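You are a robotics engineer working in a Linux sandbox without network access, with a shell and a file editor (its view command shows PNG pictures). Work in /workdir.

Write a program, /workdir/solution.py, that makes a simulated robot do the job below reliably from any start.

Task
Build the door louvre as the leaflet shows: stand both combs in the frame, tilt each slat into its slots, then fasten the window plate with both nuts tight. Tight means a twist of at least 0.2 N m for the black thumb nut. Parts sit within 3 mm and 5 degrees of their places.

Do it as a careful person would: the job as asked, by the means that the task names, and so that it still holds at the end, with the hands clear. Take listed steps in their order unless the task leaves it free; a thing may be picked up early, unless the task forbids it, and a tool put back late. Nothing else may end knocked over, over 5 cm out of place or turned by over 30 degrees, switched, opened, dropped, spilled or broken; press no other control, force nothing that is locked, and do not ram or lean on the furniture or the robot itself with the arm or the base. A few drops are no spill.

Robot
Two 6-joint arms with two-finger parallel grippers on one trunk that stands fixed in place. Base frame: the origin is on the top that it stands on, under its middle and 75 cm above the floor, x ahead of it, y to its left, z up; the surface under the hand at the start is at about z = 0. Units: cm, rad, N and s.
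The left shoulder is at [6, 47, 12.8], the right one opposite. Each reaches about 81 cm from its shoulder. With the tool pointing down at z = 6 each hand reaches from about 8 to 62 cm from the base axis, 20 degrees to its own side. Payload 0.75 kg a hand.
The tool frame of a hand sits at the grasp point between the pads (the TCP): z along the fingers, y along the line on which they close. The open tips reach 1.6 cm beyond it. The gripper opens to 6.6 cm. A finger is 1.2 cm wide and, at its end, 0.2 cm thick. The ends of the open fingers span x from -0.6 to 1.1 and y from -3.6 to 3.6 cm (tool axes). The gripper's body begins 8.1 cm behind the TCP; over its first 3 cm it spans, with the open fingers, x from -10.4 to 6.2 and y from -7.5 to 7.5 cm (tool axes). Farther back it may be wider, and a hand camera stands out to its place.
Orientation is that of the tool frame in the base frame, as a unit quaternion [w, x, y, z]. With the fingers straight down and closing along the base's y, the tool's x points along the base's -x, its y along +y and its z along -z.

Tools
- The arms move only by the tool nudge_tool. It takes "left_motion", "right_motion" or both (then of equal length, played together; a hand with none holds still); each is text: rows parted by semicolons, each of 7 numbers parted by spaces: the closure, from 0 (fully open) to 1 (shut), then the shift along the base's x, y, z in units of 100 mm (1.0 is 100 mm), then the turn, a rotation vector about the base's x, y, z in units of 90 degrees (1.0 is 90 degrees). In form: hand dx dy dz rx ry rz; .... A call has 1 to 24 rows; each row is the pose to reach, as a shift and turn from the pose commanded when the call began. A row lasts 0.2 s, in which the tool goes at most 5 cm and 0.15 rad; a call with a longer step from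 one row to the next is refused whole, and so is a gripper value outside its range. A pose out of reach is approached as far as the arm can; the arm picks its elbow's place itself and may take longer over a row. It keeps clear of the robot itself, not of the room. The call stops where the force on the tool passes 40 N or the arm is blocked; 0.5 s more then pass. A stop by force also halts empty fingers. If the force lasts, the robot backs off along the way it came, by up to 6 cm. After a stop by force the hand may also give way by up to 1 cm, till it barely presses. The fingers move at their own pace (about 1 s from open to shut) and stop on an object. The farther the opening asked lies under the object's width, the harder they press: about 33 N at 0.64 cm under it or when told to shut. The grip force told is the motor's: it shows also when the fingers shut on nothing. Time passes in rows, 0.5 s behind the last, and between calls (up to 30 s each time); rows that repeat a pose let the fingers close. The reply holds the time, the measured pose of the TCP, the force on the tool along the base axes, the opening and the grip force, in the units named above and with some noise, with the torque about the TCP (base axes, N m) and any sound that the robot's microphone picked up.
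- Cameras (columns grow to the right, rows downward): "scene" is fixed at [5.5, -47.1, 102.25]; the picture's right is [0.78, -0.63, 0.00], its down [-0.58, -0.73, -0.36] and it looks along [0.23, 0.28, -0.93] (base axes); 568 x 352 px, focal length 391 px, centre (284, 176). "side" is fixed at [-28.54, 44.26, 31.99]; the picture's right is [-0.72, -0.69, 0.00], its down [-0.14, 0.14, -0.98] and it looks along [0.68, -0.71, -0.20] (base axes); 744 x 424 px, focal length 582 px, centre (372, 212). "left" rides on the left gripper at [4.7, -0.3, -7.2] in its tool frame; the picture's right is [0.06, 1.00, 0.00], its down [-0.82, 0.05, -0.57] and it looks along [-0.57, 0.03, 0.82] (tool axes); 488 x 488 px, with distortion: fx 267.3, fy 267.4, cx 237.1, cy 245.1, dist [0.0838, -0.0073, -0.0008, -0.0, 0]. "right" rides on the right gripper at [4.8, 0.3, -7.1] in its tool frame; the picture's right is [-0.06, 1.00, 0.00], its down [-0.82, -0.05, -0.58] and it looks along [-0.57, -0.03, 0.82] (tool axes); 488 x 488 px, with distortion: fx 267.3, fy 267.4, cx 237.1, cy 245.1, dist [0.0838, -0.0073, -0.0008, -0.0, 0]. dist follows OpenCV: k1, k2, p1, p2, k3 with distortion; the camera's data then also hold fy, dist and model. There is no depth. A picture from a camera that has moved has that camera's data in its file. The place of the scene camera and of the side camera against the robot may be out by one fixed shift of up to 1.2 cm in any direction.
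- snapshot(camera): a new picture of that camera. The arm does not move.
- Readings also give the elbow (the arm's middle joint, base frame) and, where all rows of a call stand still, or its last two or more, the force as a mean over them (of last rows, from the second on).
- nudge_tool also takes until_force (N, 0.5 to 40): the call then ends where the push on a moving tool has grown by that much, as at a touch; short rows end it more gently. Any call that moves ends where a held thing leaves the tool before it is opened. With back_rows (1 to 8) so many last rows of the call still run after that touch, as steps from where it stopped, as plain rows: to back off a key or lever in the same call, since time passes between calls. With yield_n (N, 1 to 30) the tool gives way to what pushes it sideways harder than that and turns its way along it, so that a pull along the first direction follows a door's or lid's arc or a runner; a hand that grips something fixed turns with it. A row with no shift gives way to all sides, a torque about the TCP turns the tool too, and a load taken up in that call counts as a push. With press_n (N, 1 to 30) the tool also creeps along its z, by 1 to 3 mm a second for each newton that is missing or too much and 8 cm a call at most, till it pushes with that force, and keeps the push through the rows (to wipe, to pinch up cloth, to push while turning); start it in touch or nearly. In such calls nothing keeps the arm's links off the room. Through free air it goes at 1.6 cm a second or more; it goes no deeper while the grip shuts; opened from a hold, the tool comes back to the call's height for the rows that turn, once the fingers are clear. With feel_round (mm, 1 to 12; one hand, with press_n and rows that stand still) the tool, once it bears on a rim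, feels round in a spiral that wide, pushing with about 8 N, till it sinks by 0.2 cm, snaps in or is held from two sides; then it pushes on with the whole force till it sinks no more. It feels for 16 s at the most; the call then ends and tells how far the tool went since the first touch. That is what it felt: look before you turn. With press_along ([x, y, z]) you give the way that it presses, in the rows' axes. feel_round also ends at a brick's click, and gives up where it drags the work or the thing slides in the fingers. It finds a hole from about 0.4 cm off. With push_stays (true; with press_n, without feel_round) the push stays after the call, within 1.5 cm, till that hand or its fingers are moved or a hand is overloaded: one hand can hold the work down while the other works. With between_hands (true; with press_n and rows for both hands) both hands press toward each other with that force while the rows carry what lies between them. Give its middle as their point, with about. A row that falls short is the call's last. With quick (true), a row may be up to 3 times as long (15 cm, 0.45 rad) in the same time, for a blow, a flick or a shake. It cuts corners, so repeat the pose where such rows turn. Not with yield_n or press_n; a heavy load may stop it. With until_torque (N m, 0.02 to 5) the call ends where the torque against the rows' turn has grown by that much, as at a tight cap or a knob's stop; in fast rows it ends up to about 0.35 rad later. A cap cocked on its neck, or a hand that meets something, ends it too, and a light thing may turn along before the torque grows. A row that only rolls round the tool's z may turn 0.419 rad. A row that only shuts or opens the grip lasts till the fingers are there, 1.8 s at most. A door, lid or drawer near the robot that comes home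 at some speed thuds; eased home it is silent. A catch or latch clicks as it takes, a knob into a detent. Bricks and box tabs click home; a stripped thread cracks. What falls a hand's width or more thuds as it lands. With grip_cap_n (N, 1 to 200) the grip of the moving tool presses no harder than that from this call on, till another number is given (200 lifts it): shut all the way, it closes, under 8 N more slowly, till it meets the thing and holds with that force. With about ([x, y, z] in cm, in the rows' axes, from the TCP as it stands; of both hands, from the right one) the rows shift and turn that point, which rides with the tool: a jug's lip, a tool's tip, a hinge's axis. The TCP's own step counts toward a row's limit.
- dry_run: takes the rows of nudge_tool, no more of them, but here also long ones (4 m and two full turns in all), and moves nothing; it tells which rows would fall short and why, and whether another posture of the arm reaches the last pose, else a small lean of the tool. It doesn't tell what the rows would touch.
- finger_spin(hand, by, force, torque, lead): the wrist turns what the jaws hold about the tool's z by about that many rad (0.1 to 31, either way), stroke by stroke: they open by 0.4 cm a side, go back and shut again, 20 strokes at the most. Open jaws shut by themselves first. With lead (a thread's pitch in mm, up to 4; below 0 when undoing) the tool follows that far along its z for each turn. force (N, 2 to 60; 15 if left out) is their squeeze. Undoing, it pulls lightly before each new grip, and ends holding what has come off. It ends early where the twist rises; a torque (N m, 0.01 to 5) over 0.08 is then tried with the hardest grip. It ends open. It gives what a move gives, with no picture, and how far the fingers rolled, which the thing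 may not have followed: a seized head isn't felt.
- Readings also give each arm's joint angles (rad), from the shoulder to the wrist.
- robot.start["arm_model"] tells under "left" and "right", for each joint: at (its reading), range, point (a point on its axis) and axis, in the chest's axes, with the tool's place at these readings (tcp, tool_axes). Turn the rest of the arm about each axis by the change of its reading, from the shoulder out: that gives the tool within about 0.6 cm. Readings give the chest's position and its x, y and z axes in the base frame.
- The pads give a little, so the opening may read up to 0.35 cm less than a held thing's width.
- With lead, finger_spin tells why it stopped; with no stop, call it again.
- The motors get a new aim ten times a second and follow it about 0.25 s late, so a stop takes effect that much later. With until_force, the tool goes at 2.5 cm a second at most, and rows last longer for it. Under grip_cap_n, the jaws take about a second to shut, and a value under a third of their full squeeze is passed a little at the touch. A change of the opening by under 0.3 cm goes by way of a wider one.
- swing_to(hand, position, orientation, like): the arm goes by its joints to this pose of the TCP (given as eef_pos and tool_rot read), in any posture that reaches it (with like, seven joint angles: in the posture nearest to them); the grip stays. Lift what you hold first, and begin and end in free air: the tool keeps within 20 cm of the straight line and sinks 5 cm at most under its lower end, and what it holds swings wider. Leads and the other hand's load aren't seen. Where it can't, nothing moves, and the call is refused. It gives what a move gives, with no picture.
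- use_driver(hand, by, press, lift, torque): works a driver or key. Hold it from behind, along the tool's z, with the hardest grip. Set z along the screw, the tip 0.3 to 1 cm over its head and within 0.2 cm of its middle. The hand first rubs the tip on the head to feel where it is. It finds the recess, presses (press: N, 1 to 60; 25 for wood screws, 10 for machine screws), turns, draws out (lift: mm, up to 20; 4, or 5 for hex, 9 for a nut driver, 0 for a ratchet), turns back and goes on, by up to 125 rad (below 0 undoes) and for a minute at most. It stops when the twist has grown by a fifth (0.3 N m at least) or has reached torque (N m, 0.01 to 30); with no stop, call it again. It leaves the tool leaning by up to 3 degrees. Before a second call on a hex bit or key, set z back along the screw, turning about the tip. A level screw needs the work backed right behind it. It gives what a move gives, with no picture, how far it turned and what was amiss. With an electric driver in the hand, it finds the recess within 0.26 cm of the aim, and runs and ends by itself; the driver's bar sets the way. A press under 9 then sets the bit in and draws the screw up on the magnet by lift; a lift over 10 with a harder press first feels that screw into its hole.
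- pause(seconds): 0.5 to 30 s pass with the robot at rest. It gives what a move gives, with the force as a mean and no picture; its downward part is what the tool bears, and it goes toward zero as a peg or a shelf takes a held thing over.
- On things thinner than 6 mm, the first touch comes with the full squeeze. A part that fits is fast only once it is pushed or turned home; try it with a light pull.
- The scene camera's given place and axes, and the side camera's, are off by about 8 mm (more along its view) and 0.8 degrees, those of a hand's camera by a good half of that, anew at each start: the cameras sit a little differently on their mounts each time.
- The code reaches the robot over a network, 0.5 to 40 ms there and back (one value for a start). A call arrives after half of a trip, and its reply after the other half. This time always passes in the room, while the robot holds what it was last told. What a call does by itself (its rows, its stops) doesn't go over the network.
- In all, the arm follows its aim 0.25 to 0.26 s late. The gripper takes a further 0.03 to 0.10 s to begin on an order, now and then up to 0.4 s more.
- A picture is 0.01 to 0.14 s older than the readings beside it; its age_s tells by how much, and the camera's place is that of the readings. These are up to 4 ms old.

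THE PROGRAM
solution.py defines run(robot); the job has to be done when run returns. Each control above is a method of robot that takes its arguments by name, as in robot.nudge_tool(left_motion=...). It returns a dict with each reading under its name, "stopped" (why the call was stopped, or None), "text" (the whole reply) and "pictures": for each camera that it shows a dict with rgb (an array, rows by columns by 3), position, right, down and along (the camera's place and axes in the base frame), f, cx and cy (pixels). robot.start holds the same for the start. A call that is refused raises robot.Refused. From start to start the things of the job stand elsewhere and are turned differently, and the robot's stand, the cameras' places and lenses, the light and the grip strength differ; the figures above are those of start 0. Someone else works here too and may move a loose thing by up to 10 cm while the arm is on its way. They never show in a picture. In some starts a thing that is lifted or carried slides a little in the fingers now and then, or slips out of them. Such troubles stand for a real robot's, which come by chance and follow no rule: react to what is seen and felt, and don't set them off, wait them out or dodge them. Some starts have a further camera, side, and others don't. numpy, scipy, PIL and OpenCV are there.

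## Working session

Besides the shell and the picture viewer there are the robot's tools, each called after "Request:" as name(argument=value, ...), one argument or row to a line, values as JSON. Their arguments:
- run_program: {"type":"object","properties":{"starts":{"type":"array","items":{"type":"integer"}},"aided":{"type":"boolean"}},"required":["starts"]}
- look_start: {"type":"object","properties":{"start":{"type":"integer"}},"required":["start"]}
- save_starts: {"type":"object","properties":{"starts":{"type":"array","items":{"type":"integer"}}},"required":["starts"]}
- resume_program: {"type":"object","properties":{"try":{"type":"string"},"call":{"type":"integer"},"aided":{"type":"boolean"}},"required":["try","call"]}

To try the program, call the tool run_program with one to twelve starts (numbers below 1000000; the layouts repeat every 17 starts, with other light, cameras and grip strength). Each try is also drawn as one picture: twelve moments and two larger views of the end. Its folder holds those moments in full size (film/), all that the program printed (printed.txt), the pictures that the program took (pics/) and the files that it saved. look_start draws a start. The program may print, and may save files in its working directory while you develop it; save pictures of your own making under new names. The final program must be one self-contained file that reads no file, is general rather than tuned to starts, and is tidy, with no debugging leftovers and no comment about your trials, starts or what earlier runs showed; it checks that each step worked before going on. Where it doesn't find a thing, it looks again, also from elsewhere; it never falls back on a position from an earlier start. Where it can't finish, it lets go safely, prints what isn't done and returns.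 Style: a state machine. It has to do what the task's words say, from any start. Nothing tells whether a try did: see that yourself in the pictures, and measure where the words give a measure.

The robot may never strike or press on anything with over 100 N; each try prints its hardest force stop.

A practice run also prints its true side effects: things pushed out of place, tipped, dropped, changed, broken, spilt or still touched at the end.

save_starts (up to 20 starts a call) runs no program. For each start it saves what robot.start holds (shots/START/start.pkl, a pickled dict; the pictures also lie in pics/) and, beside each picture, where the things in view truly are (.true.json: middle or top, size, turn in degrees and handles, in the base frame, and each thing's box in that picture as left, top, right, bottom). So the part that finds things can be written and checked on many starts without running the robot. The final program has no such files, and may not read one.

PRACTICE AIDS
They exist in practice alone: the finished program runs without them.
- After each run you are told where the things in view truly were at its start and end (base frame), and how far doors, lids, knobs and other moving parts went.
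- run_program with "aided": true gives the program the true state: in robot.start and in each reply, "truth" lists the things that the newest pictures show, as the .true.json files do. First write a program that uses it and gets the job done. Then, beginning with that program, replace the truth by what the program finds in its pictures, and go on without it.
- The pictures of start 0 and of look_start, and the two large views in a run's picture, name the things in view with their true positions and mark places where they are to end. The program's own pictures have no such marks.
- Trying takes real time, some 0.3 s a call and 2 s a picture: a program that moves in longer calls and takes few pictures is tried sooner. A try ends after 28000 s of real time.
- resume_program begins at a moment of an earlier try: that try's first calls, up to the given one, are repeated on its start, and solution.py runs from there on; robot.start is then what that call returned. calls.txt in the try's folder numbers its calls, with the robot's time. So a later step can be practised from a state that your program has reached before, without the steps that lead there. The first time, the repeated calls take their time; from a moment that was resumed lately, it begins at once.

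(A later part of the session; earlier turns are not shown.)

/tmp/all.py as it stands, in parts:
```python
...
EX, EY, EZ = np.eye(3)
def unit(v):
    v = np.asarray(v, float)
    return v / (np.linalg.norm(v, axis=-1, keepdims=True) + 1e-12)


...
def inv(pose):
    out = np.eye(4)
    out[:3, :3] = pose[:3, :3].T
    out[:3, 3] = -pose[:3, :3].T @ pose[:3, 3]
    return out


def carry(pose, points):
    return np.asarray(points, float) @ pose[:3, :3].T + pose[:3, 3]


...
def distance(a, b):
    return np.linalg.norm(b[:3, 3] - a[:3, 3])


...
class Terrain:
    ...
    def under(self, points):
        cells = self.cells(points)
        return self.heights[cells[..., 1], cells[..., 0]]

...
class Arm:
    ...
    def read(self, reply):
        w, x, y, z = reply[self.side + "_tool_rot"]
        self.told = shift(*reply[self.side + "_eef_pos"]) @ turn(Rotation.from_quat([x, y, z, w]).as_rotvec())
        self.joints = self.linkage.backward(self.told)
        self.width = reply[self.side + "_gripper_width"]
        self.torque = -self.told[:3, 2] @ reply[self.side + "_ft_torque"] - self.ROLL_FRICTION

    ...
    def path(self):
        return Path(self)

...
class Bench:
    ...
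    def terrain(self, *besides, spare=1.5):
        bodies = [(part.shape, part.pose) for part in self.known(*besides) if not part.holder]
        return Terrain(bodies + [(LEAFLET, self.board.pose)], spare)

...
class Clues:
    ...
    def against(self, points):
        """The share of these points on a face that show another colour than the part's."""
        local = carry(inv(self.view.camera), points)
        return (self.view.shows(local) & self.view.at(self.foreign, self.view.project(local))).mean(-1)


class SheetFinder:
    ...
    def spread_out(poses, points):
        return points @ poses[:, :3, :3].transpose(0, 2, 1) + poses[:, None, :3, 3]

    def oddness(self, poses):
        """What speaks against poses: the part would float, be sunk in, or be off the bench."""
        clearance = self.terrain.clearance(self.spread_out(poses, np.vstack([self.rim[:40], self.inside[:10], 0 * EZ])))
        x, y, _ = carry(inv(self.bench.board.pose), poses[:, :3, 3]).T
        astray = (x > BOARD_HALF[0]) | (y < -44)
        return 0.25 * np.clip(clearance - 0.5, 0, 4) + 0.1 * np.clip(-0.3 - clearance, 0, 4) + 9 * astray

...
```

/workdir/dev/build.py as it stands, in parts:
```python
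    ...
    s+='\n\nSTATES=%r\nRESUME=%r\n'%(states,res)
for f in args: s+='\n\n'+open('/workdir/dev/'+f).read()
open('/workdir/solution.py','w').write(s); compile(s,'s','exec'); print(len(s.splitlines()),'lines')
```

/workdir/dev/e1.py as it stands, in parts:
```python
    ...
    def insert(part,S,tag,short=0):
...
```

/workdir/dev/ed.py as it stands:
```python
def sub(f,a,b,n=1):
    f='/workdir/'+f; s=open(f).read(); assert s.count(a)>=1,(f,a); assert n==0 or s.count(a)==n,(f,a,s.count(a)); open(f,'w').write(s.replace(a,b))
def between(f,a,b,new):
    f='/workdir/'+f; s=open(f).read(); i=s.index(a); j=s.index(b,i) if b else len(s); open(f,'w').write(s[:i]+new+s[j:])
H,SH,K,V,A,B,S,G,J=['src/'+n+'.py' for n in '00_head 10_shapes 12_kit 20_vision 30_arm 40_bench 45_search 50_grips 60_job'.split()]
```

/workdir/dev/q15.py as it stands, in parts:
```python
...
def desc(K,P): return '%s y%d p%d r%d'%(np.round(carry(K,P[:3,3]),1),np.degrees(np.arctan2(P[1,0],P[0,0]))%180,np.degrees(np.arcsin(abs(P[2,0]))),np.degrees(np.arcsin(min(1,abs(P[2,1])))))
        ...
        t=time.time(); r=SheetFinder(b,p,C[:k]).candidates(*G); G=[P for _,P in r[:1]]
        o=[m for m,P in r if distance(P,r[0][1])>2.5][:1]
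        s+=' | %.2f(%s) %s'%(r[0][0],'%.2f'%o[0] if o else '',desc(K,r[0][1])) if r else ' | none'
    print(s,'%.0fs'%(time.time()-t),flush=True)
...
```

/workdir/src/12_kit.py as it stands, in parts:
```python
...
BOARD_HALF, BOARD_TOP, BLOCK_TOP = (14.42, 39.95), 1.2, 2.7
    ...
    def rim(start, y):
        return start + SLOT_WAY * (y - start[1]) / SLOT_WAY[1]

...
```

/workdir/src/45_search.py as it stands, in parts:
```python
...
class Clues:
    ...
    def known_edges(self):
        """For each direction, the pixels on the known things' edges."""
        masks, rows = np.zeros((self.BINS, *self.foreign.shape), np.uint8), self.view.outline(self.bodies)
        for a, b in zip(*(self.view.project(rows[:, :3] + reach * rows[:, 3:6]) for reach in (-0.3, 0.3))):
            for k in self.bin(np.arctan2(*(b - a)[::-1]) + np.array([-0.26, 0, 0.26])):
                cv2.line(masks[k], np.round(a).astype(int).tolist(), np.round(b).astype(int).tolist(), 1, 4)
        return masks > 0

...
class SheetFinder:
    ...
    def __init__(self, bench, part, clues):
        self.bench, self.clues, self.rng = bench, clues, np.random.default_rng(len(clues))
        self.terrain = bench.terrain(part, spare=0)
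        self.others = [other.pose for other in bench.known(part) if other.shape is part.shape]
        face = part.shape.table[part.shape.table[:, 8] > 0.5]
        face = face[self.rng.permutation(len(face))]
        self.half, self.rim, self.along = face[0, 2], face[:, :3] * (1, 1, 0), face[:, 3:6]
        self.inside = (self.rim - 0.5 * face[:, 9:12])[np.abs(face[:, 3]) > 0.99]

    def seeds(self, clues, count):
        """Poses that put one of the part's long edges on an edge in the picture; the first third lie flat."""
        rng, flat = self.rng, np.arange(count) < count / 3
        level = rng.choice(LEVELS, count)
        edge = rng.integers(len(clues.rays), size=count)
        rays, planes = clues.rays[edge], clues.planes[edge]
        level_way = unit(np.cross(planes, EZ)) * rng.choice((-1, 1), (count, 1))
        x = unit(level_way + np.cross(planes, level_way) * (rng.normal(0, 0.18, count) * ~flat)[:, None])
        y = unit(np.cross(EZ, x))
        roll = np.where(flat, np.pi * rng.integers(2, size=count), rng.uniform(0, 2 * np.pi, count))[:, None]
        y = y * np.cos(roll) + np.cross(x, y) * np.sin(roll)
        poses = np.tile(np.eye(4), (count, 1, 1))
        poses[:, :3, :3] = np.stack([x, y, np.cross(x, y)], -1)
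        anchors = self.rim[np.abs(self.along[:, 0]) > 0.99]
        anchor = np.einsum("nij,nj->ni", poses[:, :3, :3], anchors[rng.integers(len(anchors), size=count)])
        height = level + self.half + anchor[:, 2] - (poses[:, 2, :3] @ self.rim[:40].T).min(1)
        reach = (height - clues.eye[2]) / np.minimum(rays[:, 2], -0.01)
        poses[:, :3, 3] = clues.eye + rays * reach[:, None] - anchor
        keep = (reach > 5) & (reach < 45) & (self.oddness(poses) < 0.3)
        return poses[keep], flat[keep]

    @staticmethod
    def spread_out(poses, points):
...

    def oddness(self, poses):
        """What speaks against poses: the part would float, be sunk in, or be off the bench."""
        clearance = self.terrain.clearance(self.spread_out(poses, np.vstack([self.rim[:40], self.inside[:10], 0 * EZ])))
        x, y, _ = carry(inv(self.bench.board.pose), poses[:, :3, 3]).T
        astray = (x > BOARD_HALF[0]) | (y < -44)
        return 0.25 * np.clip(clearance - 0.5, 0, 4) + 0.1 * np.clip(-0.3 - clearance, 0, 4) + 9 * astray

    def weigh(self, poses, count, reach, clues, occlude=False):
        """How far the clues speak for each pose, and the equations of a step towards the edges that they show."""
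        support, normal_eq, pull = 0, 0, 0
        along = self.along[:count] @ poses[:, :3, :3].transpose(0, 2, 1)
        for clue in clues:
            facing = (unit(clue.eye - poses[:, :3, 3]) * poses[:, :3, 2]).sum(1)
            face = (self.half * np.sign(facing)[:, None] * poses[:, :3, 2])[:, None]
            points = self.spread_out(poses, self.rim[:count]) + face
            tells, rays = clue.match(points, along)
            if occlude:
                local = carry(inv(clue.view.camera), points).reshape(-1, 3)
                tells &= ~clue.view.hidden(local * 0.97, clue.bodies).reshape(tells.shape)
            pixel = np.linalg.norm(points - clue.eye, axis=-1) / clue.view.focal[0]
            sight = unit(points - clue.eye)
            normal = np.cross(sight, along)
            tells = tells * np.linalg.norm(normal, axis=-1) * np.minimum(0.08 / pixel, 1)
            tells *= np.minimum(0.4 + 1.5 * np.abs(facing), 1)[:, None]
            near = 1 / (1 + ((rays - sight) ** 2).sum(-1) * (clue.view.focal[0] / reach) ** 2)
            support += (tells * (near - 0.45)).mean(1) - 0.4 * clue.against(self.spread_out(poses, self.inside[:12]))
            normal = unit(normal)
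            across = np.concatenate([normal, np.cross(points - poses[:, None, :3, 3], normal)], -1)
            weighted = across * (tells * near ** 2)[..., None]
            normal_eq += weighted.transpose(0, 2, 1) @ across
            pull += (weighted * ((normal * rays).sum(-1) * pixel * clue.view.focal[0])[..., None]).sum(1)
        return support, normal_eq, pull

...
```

```bash
cd /workdir; cat > /tmp/e.py <<'EOF'
import sys; sys.path.insert(0,'/workdir/dev')
from ed import *
sub(S,'for reach in (-0.3, 0.3)','for reach in (-0.5, 0.5)')
sub(S,'''        self.inside = (self.rim - 0.5 * face[:, 9:12])[np.abs(face[:, 3]) > 0.99]
''','''        long = np.abs(face[:, 3]) > 0.99
        self.anchors, self.inside = self.rim[long], (self.rim - self.rng.uniform(0.5, 1.7, (len(face), 1)) * face[:, 9:12])[long]
''')
sub(S,'''        anchors = self.rim[np.abs(self.along[:, 0]) > 0.99]
        anchor = np.einsum("nij,nj->ni", poses[:, :3, :3], anchors[rng.integers(len(anchors), size=count)])
''','''        anchor = np.einsum("nij,nj->ni", poses[:, :3, :3], rng.choice(self.anchors, count))
''')
sub(S,'''        keep = (reach > 5) & (reach < 45) & (self.oddness(poses) < 0.3)
        return poses[keep], flat[keep]
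''','''        keep = (reach > 5) & (reach < 45)
        keep[keep] = self.oddness(poses[keep], 25) < 0.3
        return poses[keep], flat[keep]
''')
between(S,'    def oddness(self, poses)','    def weigh','''    def oddness(self, poses, count):
        """What speaks against poses: the part would be off the bench, sunk in, or not held up on every side."""
        points = self.spread_out(poses, np.vstack([self.rim[:count], self.inside[:count]]))
        air, offsets = points[..., 2] - self.terrain.under(points), (points - poses[:, None, :3, 3]) * (1, 1, 0)
        along = unit(poses[:, None, :3, 0] * (1, 1, 0))
        afloat = np.max([np.where((offsets * side).sum(-1) > -0.4, air, 9).min(1)
                         for way in (along, np.cross(EZ, along)) for side in (way, -way)], 0)
        x, y, _ = carry(inv(self.bench.board.pose), poses[:, :3, 3]).T
        astray = (x > BOARD_HALF[0]) | (y < -44)
        return 0.15 * np.clip(afloat - 0.5, 0, 5) + 0.1 * np.clip(-0.3 - air.min(1), 0, 4) + 9 * astray

''')
sub(S,'self.oddness(poses)\n','self.oddness(poses, count)\n')
sub(S,'''            support += (tells * (near - 0.45)).mean(1) - 0.4 * clue.against(self.spread_out(poses, self.inside[:12]))
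''','''            off_colour = clue.against(self.spread_out(poses, self.inside[:12])) * np.abs(poses[:, 2, 2])
            support += (tells * (near - 0.45)).mean(1) - 0.4 * off_colour
''')
EOF
python3 /tmp/e.py; cd dev; python3 - <<'EOF'
s=open('q15.py').read()
s=s.replace("o=[m for m,P in r if distance(P,r[0][1])>2.5][:1]","o=[(m,P) for m,P in r if distance(P,r[0][1])>3.5][:1]").replace("'%.2f'%o[0] if o else ''","'%.2f %s'%(o[0][0],desc(K,o[0][1])) if o and o[0][0]>.15 else ''")
open('q15.py','w').write(s)
EOF
export OMP_NUM_THREADS=1; (python3 q15.py a 022_start70 022_start71 022_start72 022_start73 > /tmp/a.txt 2>&1 &  python3 q15.py b 022_start74 022_start75 022_start76 022_start77 021_start57 021_start55 > /tmp/b.txt 2>&1; wait); cat /tmp/a.txt /tmp/b.txt
```

```text
70 v151r slat | 0.25() [20.9 -8.7  1.4] y177 p12 r12 | 0.66() [20.9 -8.7  1.2] y177 p10 r2 5s
70 v308r slat | 0.39() [16.3 -5.7  0.1] y150 p0 r0 | 0.82() [16.3 -5.7  0.1] y149 p0 r0 | 0.82() [16.3 -5.7  0.1] y149 p0 r0 4s
71 v093r slat | 0.35() [38.5 -6.6  3.4] y9 p1 r1 | 0.74() [38.8 -6.5  3. ] y9 p0 r0 5s
71 v194r slat | 0.46() [ 21.5 -10.3   1.3] y50 p0 r0 | 0.82() [ 21.4 -10.4   1.2] y51 p8 r10 6s
71 v232r slat | 0.37(0.20 [22.   5.2  2.8] y88 p4 r79) [26.1 -2.2  2.2] y157 p1 r23 | 0.83() [26.1 -2.2  2.2] y158 p0 r24 6s
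71 v240r slat | 0.37(0.24 [22.   6.8  3.1] y90 p4 r78) [26.  -2.1  2.4] y157 p0 r24 | 0.71() [26.  -2.1  2.5] y157 p1 r26 | 1.08() [26.  -2.1  2.5] y157 p1 r26 6s
71 v296r slat | 0.36(0.27 [22.   5.7  2.6] y89 p0 r79) [26.1 -2.1  2.1] y157 p0 r22 | 0.70() [26.1 -2.1  2.2] y157 p0 r23 | 1.07() [26.1 -2.1  2.2] y157 p0 r23 8s
72 v062r comb | 0.39() [ 36.3 -59.1   2.9] y179 p0 r0 | 0.66() [ 36.2 -59.1   2.9] y179 p0 r0 11s
72 v110r slat | 0.39() [ 32.4 -13.2   4.2] y9 p30 r5 | 0.80() [ 32.5 -13.1   4.1] y8 p28 r4 5s
72 v157r slat | 0.38() [18.5 -8.4  0.8] y33 p8 r6 | 0.77() [18.6 -8.3  0.7] y33 p7 r4 6s
72 v219r slat | 0.31() [38.8 -3.1  1.9] y177 p2 r7 | 0.68() [39.  -3.1  1.3] y177 p0 r0 6s
72 v378r wind | 0.23() [ 36.5 -47.2   2.8] y1 p0 r0 | 0.47() [ 36.5 -47.2   2.8] y1 p0 r0 6s
73 v063r comb | 0.38() [ 36.2 -59.2   2.9] y178 p0 r0 | 0.74() [ 36.2 -59.2   2.9] y178 p0 r0 11s
73 v113r slat | 0.26() [17.3 -3.9  1. ] y177 p6 r0 | 0.58() [17.4 -3.8  0.7] y177 p6 r2 5s
73 v178r slat | 0.45() [ 17.5 -10.4   0.1] y53 p0 r0 | 0.92() [ 17.5 -10.5   0.1] y53 p0 r0 | 1.30() [ 17.5 -10.5   0.1] y53 p0 r0 7s
73 v192r slat | 0.39() [ 18.2 -11.6   0.4] y65 p6 r3 | 0.70() [ 18.4 -11.6   0.1] y63 p0 r0 | 1.13() [ 18.4 -11.6   0.1] y63 p0 r0 7s
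74 v061r comb | 0.28(0.20 [ 30.  -31.2   2.2] y20 p3 r11) [ 34.  -29.7   2.4] y20 p2 r11 | 0.52(0.38 [ 29.9 -31.3   2.1] y20 p2 r11) [ 33.9 -29.7   2.3] y20 p2 r11 8s
74 v178r slat | 0.20() [ 28.3 -11.3   2.9] y178 p0 r86 | 0.38() [ 28.6 -11.6   2.9] y178 p0 r87 | 0.37() [ 28.6 -11.6   3. ] y178 p0 r87 4s
75 v076r comb | 0.12() [ 36.2 -21.6   3.7] y103 p0 r86 | 0.25() [ 36.2 -22.2   3.8] y103 p0 r89 | 0.25() [ 36.2 -22.2   3.8] y103 p0 r89 7s
76 v063r comb | 0.38() [ 36.1 -59.1   2.9] y0 p0 r0 | 0.71() [ 36.1 -59.1   2.9] y0 p0 r0 12s
76 v110r slat | 0.33() [21.3 -2.6  1.1] y90 p0 r27 | 0.58() [21.2 -2.7  1.2] y90 p1 r28 | 0.83() [21.2 -2.6  1.1] y90 p0 r26 6s
77 v029r comb | 0.24() [  7.8 -12.8   0.1] y166 p0 r0 | 0.55() [  7.8 -12.8   0. ] y166 p0 r0 9s
77 v076r comb | 0.34() [ 31.6 -23.6   2.9] y14 p0 r0 | 0.54() [ 31.6 -23.6   2.9] y14 p0 r0 | 0.77() [ 31.6 -23.7   2.9] y14 p0 r0 7s
77 v130r slat | 0.35() [20.8  2.8  1.3] y103 p5 r18 | 0.22(0.17 [22.   9.1  3.1] y91 p10 r59) [17.9 -1.9  0.6] y140 p7 r3 | 0.34() [21.6  2.8  2.1] y90 p0 r87 8s
77 v144r slat | 0.42() [17.1 -5.2  0.7] y170 p10 r1 | 0.78() [17.1 -5.2  0.7] y170 p7 r1 5s
77 v196r slat | 0.13() [ 48.9 -13.3   8.2] y73 p1 r82 | 0.27() [ 25.4 -11.8   3.2] y0 p0 r85 | 0.27(0.18 [ 46.8 -22.8   7.4] y81 p9 r51) [ 25.4 -11.8   3.3] y0 p1 r85 5s
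57 v025r comb | 0.46() [ 25.  -24.4   2.9] y89 p0 r0 | 0.78() [ 25.  -24.4   2.9] y89 p0 r0 10s
57 v190r slat | 0.15() [ 17.6 -11.7   0.7] y156 p10 r0 | 0.16() [ 17.6 -11.7   0.7] y156 p8 r1 | 0.55() [ 17.5 -11.7   0.9] y156 p6 r2 3s
55 v312r wind | 0.13() [ 42.4 -24.3   7.4] y90 p0 r0 3s
```

```bash
cd /workdir; ls; wc -l src/*.py; ls dev; ls runs | tail -5
```

```text
dev
overview.txt
pics
runs
shots
solution.py
src
start0
v
   123 src/00_head.py
   102 src/10_shapes.py
   167 src/12_kit.py
   214 src/20_vision.py
   418 src/30_arm.py
   139 src/40_bench.py
   253 src/45_search.py
    66 src/50_grips.py
   637 src/60_job.py
  2119 total
ba.py
base0.py
build.py
c1.py
c2.py
c3.py
c4.py
c5.py
c6.py
c7.py
cam0.py
dbg.py
e1.py
e2.py
e3.py
e4.py
e5.py
e6.py
e7.py
ed.py
f1.py
f2.py
f3.py
f4.py
f5.py
fake.py
g1.py
g2.py
g3.py
g4.py
g5.py
inj.py
kin0.py
lib.py
m1.py
m2.py
m3.py
m4.py
mont.py
n1.py
n2.py
n3.py
n4.py
n5.py
n6.py
n7.py
n8.py
p1.py
par.sh
q1.py
q10.py
q11.py
q12.py
q13.py
q14.py
q15.py
q2.py
q3.py
q4.py
q5.py
q6.py
q7.py
q8.py
q9.py
r1.py
r2.py
s1.py
s2.py
t1.py
t2.py
tw.py
up.py
022_start73
022_start74
022_start75
022_start76
022_start77
```

```bash
cd /workdir; cat src/60_job.py
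```

```text
# ---------------------------------------------------------------------------------------------
# The job
# ---------------------------------------------------------------------------------------------

class Job:
    """The state machine. Each state does one thing, checks it and returns the next state.

    locate > survey > choose > [search] > pick > ... > check > done > choose ... > finish
        comb, slat: [relay] > hand_over > gauge > stand or slot > slide_home
        plate:      lay
        nut:        [set_down > pick] > thread > check > run_down > check > tighten
    A state that fails raises Trouble, which leads to recover, and in the end to give_up.
    """

    PATIENCE = 10
    TIGHT, AMPLE = 0.225, 0.33

    def __init__(self, robot):
        self.robot, self.body = robot, Body(robot)
        self.left, self.right = self.body.arms
        self.bench = Bench(robot, self.body)
        self.steps = ([(COMB, seat) for seat in COMB_SEATS] + [(SLAT, seat) for seat in SLAT_SEATS]
                      + [(PLATE, PLATE_SEAT)] + [(NUT, seat) for seat in NUT_SEATS])
        self.part, self.lost_at, self.mistakes = None, None, []
        self.setbacks, self.rounds, self.down, self.twist = 0, 0, False, 0

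    def run(self, state):
        while state and self.setbacks < self.PATIENCE + 3:
            try:
                state = state()
            except (Trouble, self.robot.Refused, ValueError, cv2.error) as trouble:
                print("Setback in %s: %s" % (state.__name__, trouble))
                self.setbacks += 1
                remedy = getattr(trouble, "remedy", None) or self.recover
                state = remedy if self.setbacks < self.PATIENCE else self.give_up
        left = [NAMES[shape] for shape, _ in self.steps]
        print("Not done: " + ", ".join("%d x %s" % (left.count(name), name) for name in dict.fromkeys(left))
              if left else "The louvre is built and both nuts are tight.")

    # What the states share -----------------------------------------------------------------

    @property
    def seat(self):
        return self.bench.frame.pose @ self.steps[0][1]

    @property
    def blade(self):
        return BLADES[self.part.shape]

    @staticmethod
    def best(options, lack):
        """The cheapest of (cost, ...) options."""
        option = min(options, key=lambda option: option[0], default=None)
        if option is None:
            raise Trouble(lack)
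        return option[1:]

    def swing(self, path, pose):
        return path.swing(pose, self.bench.terrain())

    def swing_both(self, left, right):
        self.body.move(self.swing(self.left.path(), left), self.swing(self.right.path(), right))

    def aside(self, arm, y):
        """The path that takes an arm clear of work at this y."""
        y = max(20, y + 26) if arm is self.left else min(-30, y - 26)
        return self.swing(arm.path().fingers(arm.OPEN), shift(27, y, 18) @ DOWN)

    def go(self, arm, pose):
        """Takes one arm to the pose and the other out of its way."""
        path = arm.path() if arm.load else arm.path().fingers(arm.OPEN)
        self.body.move(self.swing(path, pose), self.aside(self.body.other(arm), pose[1, 3]))

    def close_on(self, arm, width):
        self.body.grip(arm, 0)
        if not self.holds(arm, width):
            raise Trouble("the fingers did not close on the part")

    def squeeze(self, arm, width, pose):
        """Takes the part with the tool at about this pose; the closing fingers draw it to their middle."""
        aside = (inv(pose) @ self.part.pose)[1, 3]
        self.close_on(arm, width)
        self.part.give_to(arm)
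        self.part.grip[1, 3], self.lost_at = aside, None

    @staticmethod
    def holds(arm, width):
        return max(width - 0.45, 0.03) < arm.width < width + 0.2

    def sight(self, view, cov, share=0.7, points=20):
        """Measures how the part sits in the fingers."""
        if not self.bench.update(view, self.part, cov, share, points):
            raise Trouble("the part does not show in the fingers")

    def flip_for(self, nominal):
        """The flip of the held part in which its grip is most like the nominal one."""
        return max(FLIPS[self.part.shape], key=lambda flip: np.trace((self.part.grip @ flip @ nominal)[:3, :3]))

    def lose(self, how):
        """Forgets where the part is, so that it will be searched for from where it surely was last."""
        self.part.give_to(None)
        self.lost_at, self.part.pose = self.part.pose[:3, 3] if self.lost_at is None else self.lost_at, None
        return Trouble(how)

    # States: finding things ----------------------------------------------------------------

    def locate(self):
        """Finds the kitting board; if need be with the hands out of the way, or from the side."""
        pictures = self.robot.start["pictures"]
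        view = View(pictures["scene"])
        if self.setbacks:
            self.swing_both(shift(30, 50, 26) @ DOWN, shift(30, -72, 26) @ DOWN)
            view = self.bench.picture("side" if "side" in pictures and self.setbacks % 3 == 0 else "scene")
        board = find_board(view)
        if board is None:
            raise Trouble("the kitting board does not show")
        self.bench.lay_out(board)
        return self.survey

    def survey(self):
        """Calibrates both arms on a round of looks at the board."""
        bench, arms = self.bench, self.body.arms
        mounted, looks = dict.fromkeys(arms, False), dict.fromkeys(arms, 0)
        for arm in arms:
            arm.calibration = Calibration(arm.linkage, arm.calibration.nominal_mount)
        for poses in (None, (shift(-6, 32, 12), shift(0, -2, 14) @ rx(-30)),
                      (shift(-9, 25, 14) @ rx(-45), shift(-2, -6, 14) @ rx(35)),
                      (shift(-6, 36, 14) @ rz(-40), shift(0, 0, 14) @ rz(-90))):
            if poses:
                self.swing_both(*(bench.board.pose @ pose @ DOWN for pose in poses))
            for arm in arms:
                view = bench.picture(arm.side)
                mounted[arm] = mounted[arm] or bench.learn_mount(arm, view)
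                looks[arm] += bench.look(arm, view).calibrated
        if min(looks.values()) < 2:
            raise Trouble("the hand cameras do not show the kit where the fixed camera does")
        self.setbacks = 0
        return self.choose

    def choose(self):
        """Takes up the leaflet's next step, with the nearest part that suits it."""
        if not self.steps:
            return self.finish
        loose = [part for part in self.bench.parts if part.shape is self.steps[0][0] and part.seat is None]
        self.part = min(loose, key=lambda part: np.inf if part.pose is None else distance(part.pose, self.seat))
        self.lost_at = carry(self.bench.board.pose, (-15, 8, 0)) if self.part.pose is None else None
        return self.search if self.part.pose is None else self.pick

    def viewpoints(self, spot):
        """The ways for a hand's camera to look down on a spot, as (cost, arm, pose)."""
        terrain, hand = self.bench.terrain(), hand_points(Arm.OPEN)
        for arm, yaw, lean in itertools.product(self.body.arms, (0, -35, 35), (15, 0, -15, -30, -45)):
            pose = shift(*spot[:2], 2) @ rz(yaw + 15 * ((self.setbacks + 1) % 3 - 1)) @ ry(lean) @ DOWN @ shift(z=-16)
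            cloud = carry(pose, hand)
            if arm.margin(pose) > 0.05 and terrain.clearance(cloud) > 2 and not crowding(cloud):
                yield (arm is self.left) + abs(yaw) / 50 + abs(lean) / 40 - 4 * min(arm.margin(pose), 0.3), arm, pose

    def find(self, view):
        """Finds the part in the picture, where it was if it shows there, and notes the other nut if that shows too."""
        part, bench = self.part, self.bench
        found = [pose for pose in Finder(bench, view, part).find()
                 if sum(distance(pose, mistake) < 1.5 for mistake in self.mistakes) < 2]
        near = [pose for pose in found if part.pose is not None and distance(pose, part.pose) < 2.5]
        if not near and part.pose is not None and bench.update(view, part, spread(0.25, 3), 0.77):
            near = [part.pose]
        if not near + found:
            return False
        part.pose, part.on_rest = (near + found)[0], False
        for other in bench.parts:
            if other.shape is part.shape is NUT and other.pose is None:
                other.pose = next((pose for pose in found if distance(pose, part.pose) > 2.2), None)
        return True

    def search(self):
        """Looks for the part where it was last, then farther and farther from there."""
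        spots = carry(self.bench.board.pose, list(itertools.product((-19, -4, 11), range(-44, 45, 22), (0,))))
        for spot in [self.lost_at, *sorted(spots, key=lambda spot: np.linalg.norm(spot - self.lost_at))]:
            options = list(self.viewpoints(spot))
            if options:
                arm, pose = self.best(options, "")
                self.go(arm, pose)
                if self.find(self.bench.look(arm)):
                    return self.pick
        self.mistakes, self.setbacks = [], self.setbacks + 1
        raise Trouble("the %s is nowhere to be seen" % NAMES[self.part.shape])

    # States: taking a part and putting it down ---------------------------------------------

    def picks(self):
        """The ways to take the part as it lies, as (cost, arm, pose)."""
        shape, terrain = self.part.shape, self.bench.terrain(self.part, spare=0.2)
        hand = hand_points(WIDTHS[shape] + 1.2)
        sag = 0.12 * (TIP[2] - hand[:, 2:]) * EZ
        for arm in self.body.arms:
            for cost, grip in pick_grips(shape, arm.side):
                pose = self.part.pose @ grip
                room = terrain.clearance(carry(pose, hand) - sag) - 0.3 * (shape is NUT) if pose[2, 2] < -0.5 else 0
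                if room > 0:
                    depth = min(DEPTHS[shape], room + 0.1)
                    pose = pose @ shift(z=depth)
                    margin = arm.margin(pose, pose @ shift(z=-6), shift(z=2) @ pose @ shift(z=-4))
                    cost += 1.5 * max(crowding(carry(pose @ shift(z=-back), hand)) for back in (0, 6))
                    if margin > 0:
                        yield cost - depth - 4 * min(margin, 0.2) - 0.05 * margin + 0.05 * pose[0, 0], arm, pose

    def pick(self):
        """Looks at the part from close by and, once it lies as expected, takes it."""
        part, bench = self.part, self.bench
        for _ in range(4):
            if part.shape is NUT and np.linalg.norm(gap(part.pose, self.seat)[:2]) < 0.6:
                return self.check
            options = list(self.picks())
            if not options:
                self.mistakes.append(part.pose)
                raise self.lose("no hand can take the part as it lies")
            arm, pose = self.best(options, "")
            self.go(arm, pose @ shift(z=-6))
            before, view = part.pose, bench.look(arm)
            resting = part.on_rest and bench.update(view, part, spread((0.3, 0.3, 0.03), (0.3, 0.3, 3)), 0.8)
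            if not resting and not self.find(view):
                self.mistakes.append(before)
                raise self.lose("the part is not where it was")
            if part.shape is NUT:
                part.pose = part.pose @ turn(EZ * rotvec(inv(part.pose) @ before)[2])
            else:
                part.pose = max((part.pose @ flip for flip in (HALF_TURNS if part.shape is not COMB else [shift()])),
                                key=lambda pose: np.trace((inv(before) @ pose)[:3, :3]))
            if difference(before, part.pose, 7) < 1:
                break
        pose, width = part.pose @ inv(before) @ pose, WIDTHS[part.shape]
        path = arm.path().fingers(width + 1.3).line(pose @ shift(z=-2.5))
        if part.shape is NUT:
            self.body.approach(path, pose, pose[:3, 2], 0.15)
        else:
            self.body.push(path.line(pose, 1.0))
        self.squeeze(arm, width, pose)
        self.body.move(arm.path().by(2 * EZ, 1.0).back(4, 2.0))
        return self.carry_on

    def carry_on(self):
        """Goes on according to which hand holds the part, and how."""
        part, arm = self.part, self.part.holder
        if part.shape is NUT:
            return self.thread if arm is self.right and part.grip[2, 2] < -0.75 else self.set_down
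        if part.shape is PLATE:
            return self.lay
        if arm is self.left:
            return self.hand_over
        return self.show if self.holds(arm, self.blade.thickness) else self.relay

    def resting_places(self):
        """The ways to put the held part down on a free, level spot, as (cost, pose of the tool)."""
        part, arm = self.part, self.part.holder
        terrain, points = self.bench.terrain(spare=0.3), carry(part.grip, part.shape.table[:, :3])
        hand, radius = hand_points(arm.width + 1), np.abs(part.shape.table[:, :2]).max() + 1.7
        ring = np.c_[np.vstack([disc(0, 0, radius * size) for size in (0.3, 0.65, 1)]), np.zeros(48)]
        for spot in carry(self.bench.board.pose, list(itertools.product(range(-20, 8, 3), range(-36, 45, 4), (0,)))):
            heights = terrain.under(spot + ring)
            reach = self.right.margin(shift(*spot[:2], 4) @ DOWN)
            if part.shape is NUT and (np.ptp(heights) > 0.1 or reach < 0.2):
                continue
            for yaw, lean in itertools.product(range(-180, 180, 45), range(-40, 51, 10) if part.shape is NUT else (0,)):
                pose = rz(yaw) @ ry(lean) @ DOWN
                pose = shift(*(spot - (pose @ part.grip)[:3, 3])) @ pose
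                pose = shift(z=-terrain.clearance(carry(pose, points))) @ pose
                tilt = np.arccos(np.clip((pose @ part.grip)[2, 2], -1, 1)) * (part.shape is NUT)
                cloud = carry(pose, hand)
                lift = max(0, 0.1 - terrain.clearance(cloud))
                if lift < 0.8 and not crowding(cloud):
                    cost = tilt + lift + 0.3 * np.ptp(heights) + 0.003 * difference(pose, arm.pose, 5)
                    yield cost, shift(z=lift) @ pose

    def put_down(self):
        arm = self.part.holder
        options = sorted(self.resting_places(), key=lambda option: option[0])
        pose = next((pose for _, pose in options if arm.margin(pose, shift(z=5) @ pose) > 0.1), None)
        if pose is None:
            raise Trouble("there is no place to put the part down")
        self.go(arm, shift(z=5) @ pose)
        self.body.push(arm.path().line(shift(z=1) @ pose).line(pose, 0.3))
        self.part.give_to(None)
        self.body.grip(arm, arm.width + 1.0)
        self.body.push(arm.path().back(4))

    def set_down(self):
        """Puts down a part that is held the wrong way, a nut upright and within the right hand's reach."""
        self.put_down()
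        self.lose("")
        self.rounds += 1
        if self.rounds > 3:
            raise Trouble("the part keeps lying the wrong way")
        return self.search
< truncated lines 295-334 >
...e(self.bench.look(giver), self.bench.look(taker))
        pose = part.pose @ flip @ grip
        self.body.approach(taker.path().line(pose @ shift(z=-3), 2.0), pose, pose[:3, 2], 0.25)
        self.squeeze(taker, width, pose)
        self.body.grip(giver, giver.width + 1.7)
        self.body.move(giver.path().back(2.5, 1.25).fingers(giver.OPEN).back(3 if giver is self.left else 6, 2.0))

    def relay(self):
        """The left hand takes the blade by its edges."""
        flip = self.flip_for(DOWN if self.right.width > 1 else self.blade.pinched)
        self.pass_on(self.left, flip, self.blade.held, WIDTHS[self.part.shape], (self.right, self.blade.pinched))
        return self.hand_over

    def hand_over(self):
        """The right hand pinches the blade."""
        self.pass_on(self.right, self.flip_for(self.blade.held), self.blade.pinched, self.blade.thickness)
        return self.gauge

    def show(self):
        """Brings the pinched blade before the left camera again."""
        self.meet(self.left, self.flip_for(self.blade.pinched), self.blade.held, self.left.OPEN)
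        return self.gauge

    def level_in_pinch(self):
        """Between the pads a blade can only lie in their middle plane."""
        grip = self.part.grip
        normal = EY * np.sign(grip[1, 2])
        self.part.grip = axes(grip[:3, 0] * (1, 0, 1), grip[:3, 1] * (1, 0, 1), normal, grip[:3, 3] * (1, 0, 1))

    def pinch_error(self):
        """How far the fingertips are from their place on the blade, along the blade's axes."""
        nominal = self.blade.pinched
        return gap(nominal @ shift(*TIP), inv(self.part.grip @ self.flip_for(nominal)) @ shift(*TIP))

    def gauge(self):
        """The left camera measures how the blade sits in the pinch."""
        self.sight(self.bench.look(self.left), spread((0.5, 0.5, 0.2), (2, 2, 6)), 0.64)
        self.level_in_pinch()
        along, out, *_, turned = self.pinch_error()
        deepest, shallowest = self.blade.leeway
        if abs(along) > 0.8 or not deepest < out < shallowest or abs(turned) > 10 * DEG:
            raise Trouble("the part sits askew in the pinch", self.relay)
        return self.stand if self.part.shape is COMB else self.slot

    def tool_for(self, offset):
        """The right tool's pose with the blade at this offset from its seat."""
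        if self.part.shape is COMB:
            return self.seat @ offset @ inv(self.part.grip)
        pinched = inv(self.part.grip @ self.flip_for(self.blade.pinched))
        flip = max(HALF_TURNS[:2], key=lambda flip: self.right.margin(self.seat @ flip @ pinched))
        return self.seat @ offset @ flip @ pinched

    def back_out(self, how):
        self.body.push(self.right.path().line(self.tool_for(shift(y=self.blade.entry + 2)), 0.7))
        return Trouble(how)

    def take_aim(self):
        """The right camera sees the frame, and the pinched blade edge on."""
        view = self.bench.follow_frame(self.bench.look(self.right))
        self.bench.update(view, self.part, spread((0.02, 0.02, 0.06), (0.2, 0.4, 0.1)), 0.5, 15)
        return 0.12 * ((self.setbacks + 1) % 3 - 1)

    def stand(self):
        """Starts the comb in its grooves: the left end first and against its back, then the right end."""
        part, arm, body, bench, entry = self.part, self.right, self.body, self.bench, self.blade.entry
        corner = shift(-COMB_HALF[0], -COMB_HALF[1])

        def tool(along, out, aside, tilt):
            return self.tool_for(shift(along, out, aside) @ corner @ rz(tilt) @ inv(corner))

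        def watch():
            seen = bench.update(bench.look(self.left), part, spread((0.2, 0.3, 0.1), (0.5, 0.5, 3)))
            self.level_in_pinch()
            return seen

        lookout = shift(*self.seat[:2, 3] - (7.75, -21), 8.2) @ rz(-45) @ ry(-25) @ DOWN
        body.move(self.swing(arm.path(), tool(0, entry + 4, 0, 0)).line(tool(0.2, entry + 1.3, 0, 2.5)),
                  self.swing(self.left.path().by(6 * EY, 3.0), lookout))
        watch()
        aside = self.take_aim()
        body.approach(arm.path(), tool(0.2, entry + 0.3, aside, 2.5), -EZ, 0.12)
        body.push(arm.path().line(tool(0.2, entry - 0.8, aside, 2.5), 0.3)
                  .line(tool(-0.15, entry - 0.8, aside, 2.5), 0.12).wait()
                  .line(tool(-0.12, entry - 0.85, aside, 1.2), 0.1)
                  .line(tool(-0.1, entry - 0.9, aside, 0), 0.1)
                  .line(tool(0, entry - 1.3, 0, 0), 0.2))
        seen, off = watch(), untwist(inv(self.seat) @ part.pose)
        if not seen or off[1] > entry - 0.8 or abs(off[5]) > 1.5 * DEG:
            raise self.back_out("the comb caught on the frame")
        return self.slide_home

    def slot(self):
        """Starts the slat in its slots."""
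        arm, body, entry, way = self.right, self.body, self.blade.entry, -self.seat[:3, 1]
        body.move(self.swing(arm.path(), self.tool_for(shift(y=entry + 4))).line(self.tool_for(shift(y=entry + 1.3))),
                  self.aside(self.left, self.seat[1, 3] + 15))
        aside = self.take_aim()
        body.approach(arm.path(), self.tool_for(shift(0, entry + 0.3, aside)), way, 0.15)
        if body.push(arm.path().line(self.tool_for(shift(0, entry - 1.6, aside)), 0.4)) @ way < -0.5:
            raise self.back_out("the slat caught on the combs")
        return self.slide_home

    def slide_home(self):
        """Slides the blade down as far as the fingers have room, and lets go."""
        part, arm, body, way = self.part, self.right, self.body, -self.seat[:3, 1]
        room = 0.8 if self.steps[0][1] is SLAT_SEATS[0] else 0.25
        short = -0.15 if part.shape is COMB else room + max(0, -0.15 - self.pinch_error()[1])
        if body.push(arm.path().line(self.tool_for(shift(y=short)), 0.5), until_force=14) @ way < -0.5:
            raise self.back_out("the part did not slide home")
        part.give_to(None)
        body.grip(arm, self.blade.thickness + 0.55)
        body.push(arm.path().by(-3.5 * way, 1.0).by(-2 * way, 2.0))
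        return self.check

    def repinch(self):
        """Pinches a blade that stands short of its seat."""
        arm, blade = self.right, self.blade
        pose = max((self.part.pose @ flip @ blade.pinched for flip in HALF_TURNS[:2]), key=arm.margin)
        self.go(arm, pose @ shift(z=-5))
        self.body.approach(arm.path().fingers(blade.thickness + 0.7).wait(4), pose @ shift(z=-1.3), pose[:3, 2], 0.15)
        self.body.push(arm.path().line(pose, 0.4))
        self.squeeze(arm, blade.thickness, pose)
        self.level_in_pinch()
        return self.slide_home

    # States: the plate and the nuts --------------------------------------------------------

    def settle(self, seated, top, bottom):
        """Lowers the held part over the studs' tops, feeling round; gives how high above its seat it stays."""
        arm = self.right
        self.body.approach(arm.path(), shift(z=top + 0.3) @ seated, -EZ, 0.15)
        path = arm.path().line(shift(z=top - 0.15) @ seated, 0.25)
        for row in range(22):
            path.to(shift(*(0.04 + 0.012 * row) * rz(45 * row)[:2, 0], top - 0.15 - 0.005 * row) @ seated)
        self.body.push(path)
        self.body.push(arm.path().line(shift(z=bottom) @ seated, 0.25))
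        return arm.miss(seated)[2]

    def release(self):
        self.part.give_to(None)
        self.body.grip(self.right, WIDTHS[self.part.shape] + 1.0)
        self.body.push(self.right.path().by(3 * EZ, 1.0))

    def lay(self):
        """Lays the plate over the studs."""
        part, arm = self.part, self.right
        part.grip = part.grip @ self.flip_for(BAR_GRIP)
        for height, cov in ((6, spread((0.5, 0.1, 0.3), (2, 5, 1))), (2.6, spread((0.1, 0.1, 0.15), (1, 1.5, 0.5)))):
            self.go(arm, shift(z=height) @ self.seat @ inv(part.grip))
            self.sight(self.bench.follow_frame(self.bench.look(arm)), cov)
        if self.settle(self.seat @ inv(part.grip), 1.25, 0) > 0.42:
            self.body.push(arm.path().by(3 * EZ, 0.7))
            raise Trouble("the plate did not go over the studs")
        self.release()
        return self.check

    def thread(self):
        """Puts the nut on its stud, down to where the thread begins, and lets go."""
        part, arm = self.part, self.right
        axis = unit(part.grip[:3, 2] * (1, 0, 1))
        part.grip = axes(np.cross(EY, axis), EY, axis, part.grip[:3, 3] * (1, 0, 1))
        terrain, hand = self.bench.terrain(), hand_points(arm.width)

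        def room(seat):
            pose = shift(z=1.5) @ seat @ inv(part.grip)
            return min(arm.margin(pose), 0.25) + min(terrain.clearance(carry(pose, hand)), 0)

        seat = max((shift(*self.seat[:3, 3]) @ rz(yaw) for yaw in sorted(range(-150, 181, 30), key=abs)), key=room)
        self.go(arm, shift(z=3) @ seat @ inv(part.grip))
        view = self.bench.follow_frame(self.bench.look(arm))
        self.sight(view, spread((0.25, 0.1, 0.25), (1.5, 10, 0.01)), 0.48, 15)
        if part.grip[2, 2] > -0.7:
            raise Trouble("the nut sits askew in the fingers", self.set_down)
        seat[:3, 3] = self.seat[:3, 3]
        if self.settle(seat @ inv(part.grip), 1.1, THREADED - 0.45) > THREADED + 0.27:
            self.body.push(arm.path().by(2.5 * EZ, 0.7))
            raise Trouble("the nut did not go over the stud")
        self.release()
        self.rounds, self.down, self.twist = 0, False, 0
        return self.check

    def straddle(self, height, aside):
        """Brings the open fingers round the stud, their tips this high over the plate and this far off its axis."""
        arm, pose = self.right, shift(*self.seat[:3, 3] - (0, 0, NUT_FOOT - height)) @ DOWN @ shift(-aside, 0, -TIP[2])
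        path = self.swing(arm.path().fingers(WIDTHS[NUT] + 1.2), pose @ shift(z=-3))
        self.body.approach(path, pose, -EZ, 0.15)

    def stroke(self, way):
        """Turns the nut as far as the wrist goes; tells whether it resisted."""
        arm, body = self.right, self.body
        body.roll(arm, -2.8 * way)
        self.close_on(arm, WIDTHS[NUT])
        resisted = body.roll(arm, 2.8 * way, until_torque=0.12 if way > 0 else 0.8)
        body.grip(arm, WIDTHS[NUT] + 1.2)
        return resisted

    def run_down(self):
        """Turns the nut stroke by stroke until it resists; one that came tight too high up is eased first."""
        self.straddle(0.9, 0)
        if self.twist > self.TIGHT:
            self.stroke(-1)
        self.twist, self.down = 0, any(self.stroke(1) for _ in range(9))
        self.body.push(self.right.path().by(3.5 * EZ, 1.0))
        if not self.down:
            raise Trouble("the nut does not run down", self.check)
        return self.check

    def tighten(self):
        """Turns the nut in small steps and measures the twist, until that is ample or the fingers slip."""
        arm, body, twists = self.right, self.body, [0]
        self.straddle(0.4, 0.15)
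        self.close_on(arm, WIDTHS[NUT])
        start, angle = arm.pose, arm.linkage.backward(arm.command)[5]
        for step in range(1, 16):
            body.roll(arm, angle + 0.05 * step)
            twists.append(arm.torque)
            self.twist = max(self.twist, np.mean(twists[-2:]))
            if self.twist > self.AMPLE or np.linalg.norm(arm.miss(start)[:2]) > 0.55:
                break
        body.grip(arm, WIDTHS[NUT] + 1.2)
        body.push(arm.path().by(3.5 * EZ, 1.0))
        if self.twist < self.TIGHT:
            self.down = self.twist > 0.1
            raise Trouble("the nut took a twist of only %.2f N m" % self.twist, self.check)
        return self.check

    # States: checking, recovering and ending -----------------------------------------------

    def check(self):
        """Looks whether the part is in its seat, or on the way there; if need be from a second side."""
        part, arm, bench, shape = self.part, self.right, self.bench, self.part.shape
        for back, aside in ((5, 4 * (shape is SLAT)), (8, 9)):
            self.go(arm, shift(*self.seat[:2, 3] - (back, aside), 16) @ DOWN)
            view = bench.follow_frame(bench.look(arm))
            fits = [bench.measure(view, part, cov, self.seat @ offset) for offset, cov in near_seat(shape)]
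            fit = max(fits, key=lambda fit: (fit.share + 0.05 * (fit is fits[0])) * (fit.matched.sum() >= 25))
            if fit.good(0.65, 25):
                break
        else:
            part.pose = self.seat
            raise self.lose("the part is not in its seat")
        part.pose, off = fit.pose, untwist(inv(self.seat) @ fit.pose)
        if shape is NUT:
            if self.twist < self.TIGHT:
                return self.tighten if self.down else self.run_down
            home = off[2] < 0.2
        else:
            home = np.linalg.norm(off[:3]) < 0.25 and np.linalg.norm(off[3:]) < 3 * DEG
        if not home:
            remedy = {NUT: self.run_down, PLATE: self.pick}.get(shape, self.repinch)
            raise Trouble("the part is short of its seat", remedy)
        return self.done

    def done(self):
        self.part.pose = self.seat
        self.part.seat = self.steps.pop(0)[1]
        self.setbacks, self.rounds, self.down, self.twist, self.mistakes = 0, 0, False, 0, []
        return self.choose

    def free_hands(self):
        """Notes whether the part is still held, and draws back the hands that do not hold it."""
        part = self.part
        if part and part.holder and part.holder.width <= 0.03:
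            part.give_to(None)
        for arm in self.body.arms:
            if not arm.load and arm.width < arm.OPEN - 0.3:
                self.body.grip(arm, arm.width + 0.7 if arm.opening < 0.1 else arm.width)
                self.body.push(arm.path().back(5))

    def recover(self):
        """Takes stock after a setback and picks the state to go on with."""
        part, was_held = self.part, self.part and self.part.holder
        self.free_hands()
        if part is None:
            return self.locate
        if part.holder:
            widths = (WIDTHS[part.shape], self.blade.thickness) if part.shape in BLADES else (WIDTHS[part.shape],)
            sound = any(self.holds(part.holder, width) for width in widths) and self.setbacks % 5
            return self.carry_on if sound else self.set_down
        if part.pose is None:
            return self.search
        if distance(part.pose, self.seat) < 4:
            return self.check
        if was_held or self.setbacks > 1:
            self.lose("")
            return self.search
        part.on_rest = False
        return self.pick

    def give_up(self):
        """Puts down what is held."""
        self.free_hands()
        if self.part and self.part.holder:
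            self.put_down()
        return self.finish

    def finish(self):
        """Takes both hands clear of the work."""
        self.body.move(self.aside(self.left, 0), self.aside(self.right, -24))


def run(robot):
    job = Job(robot)
    job.run(job.locate)
```

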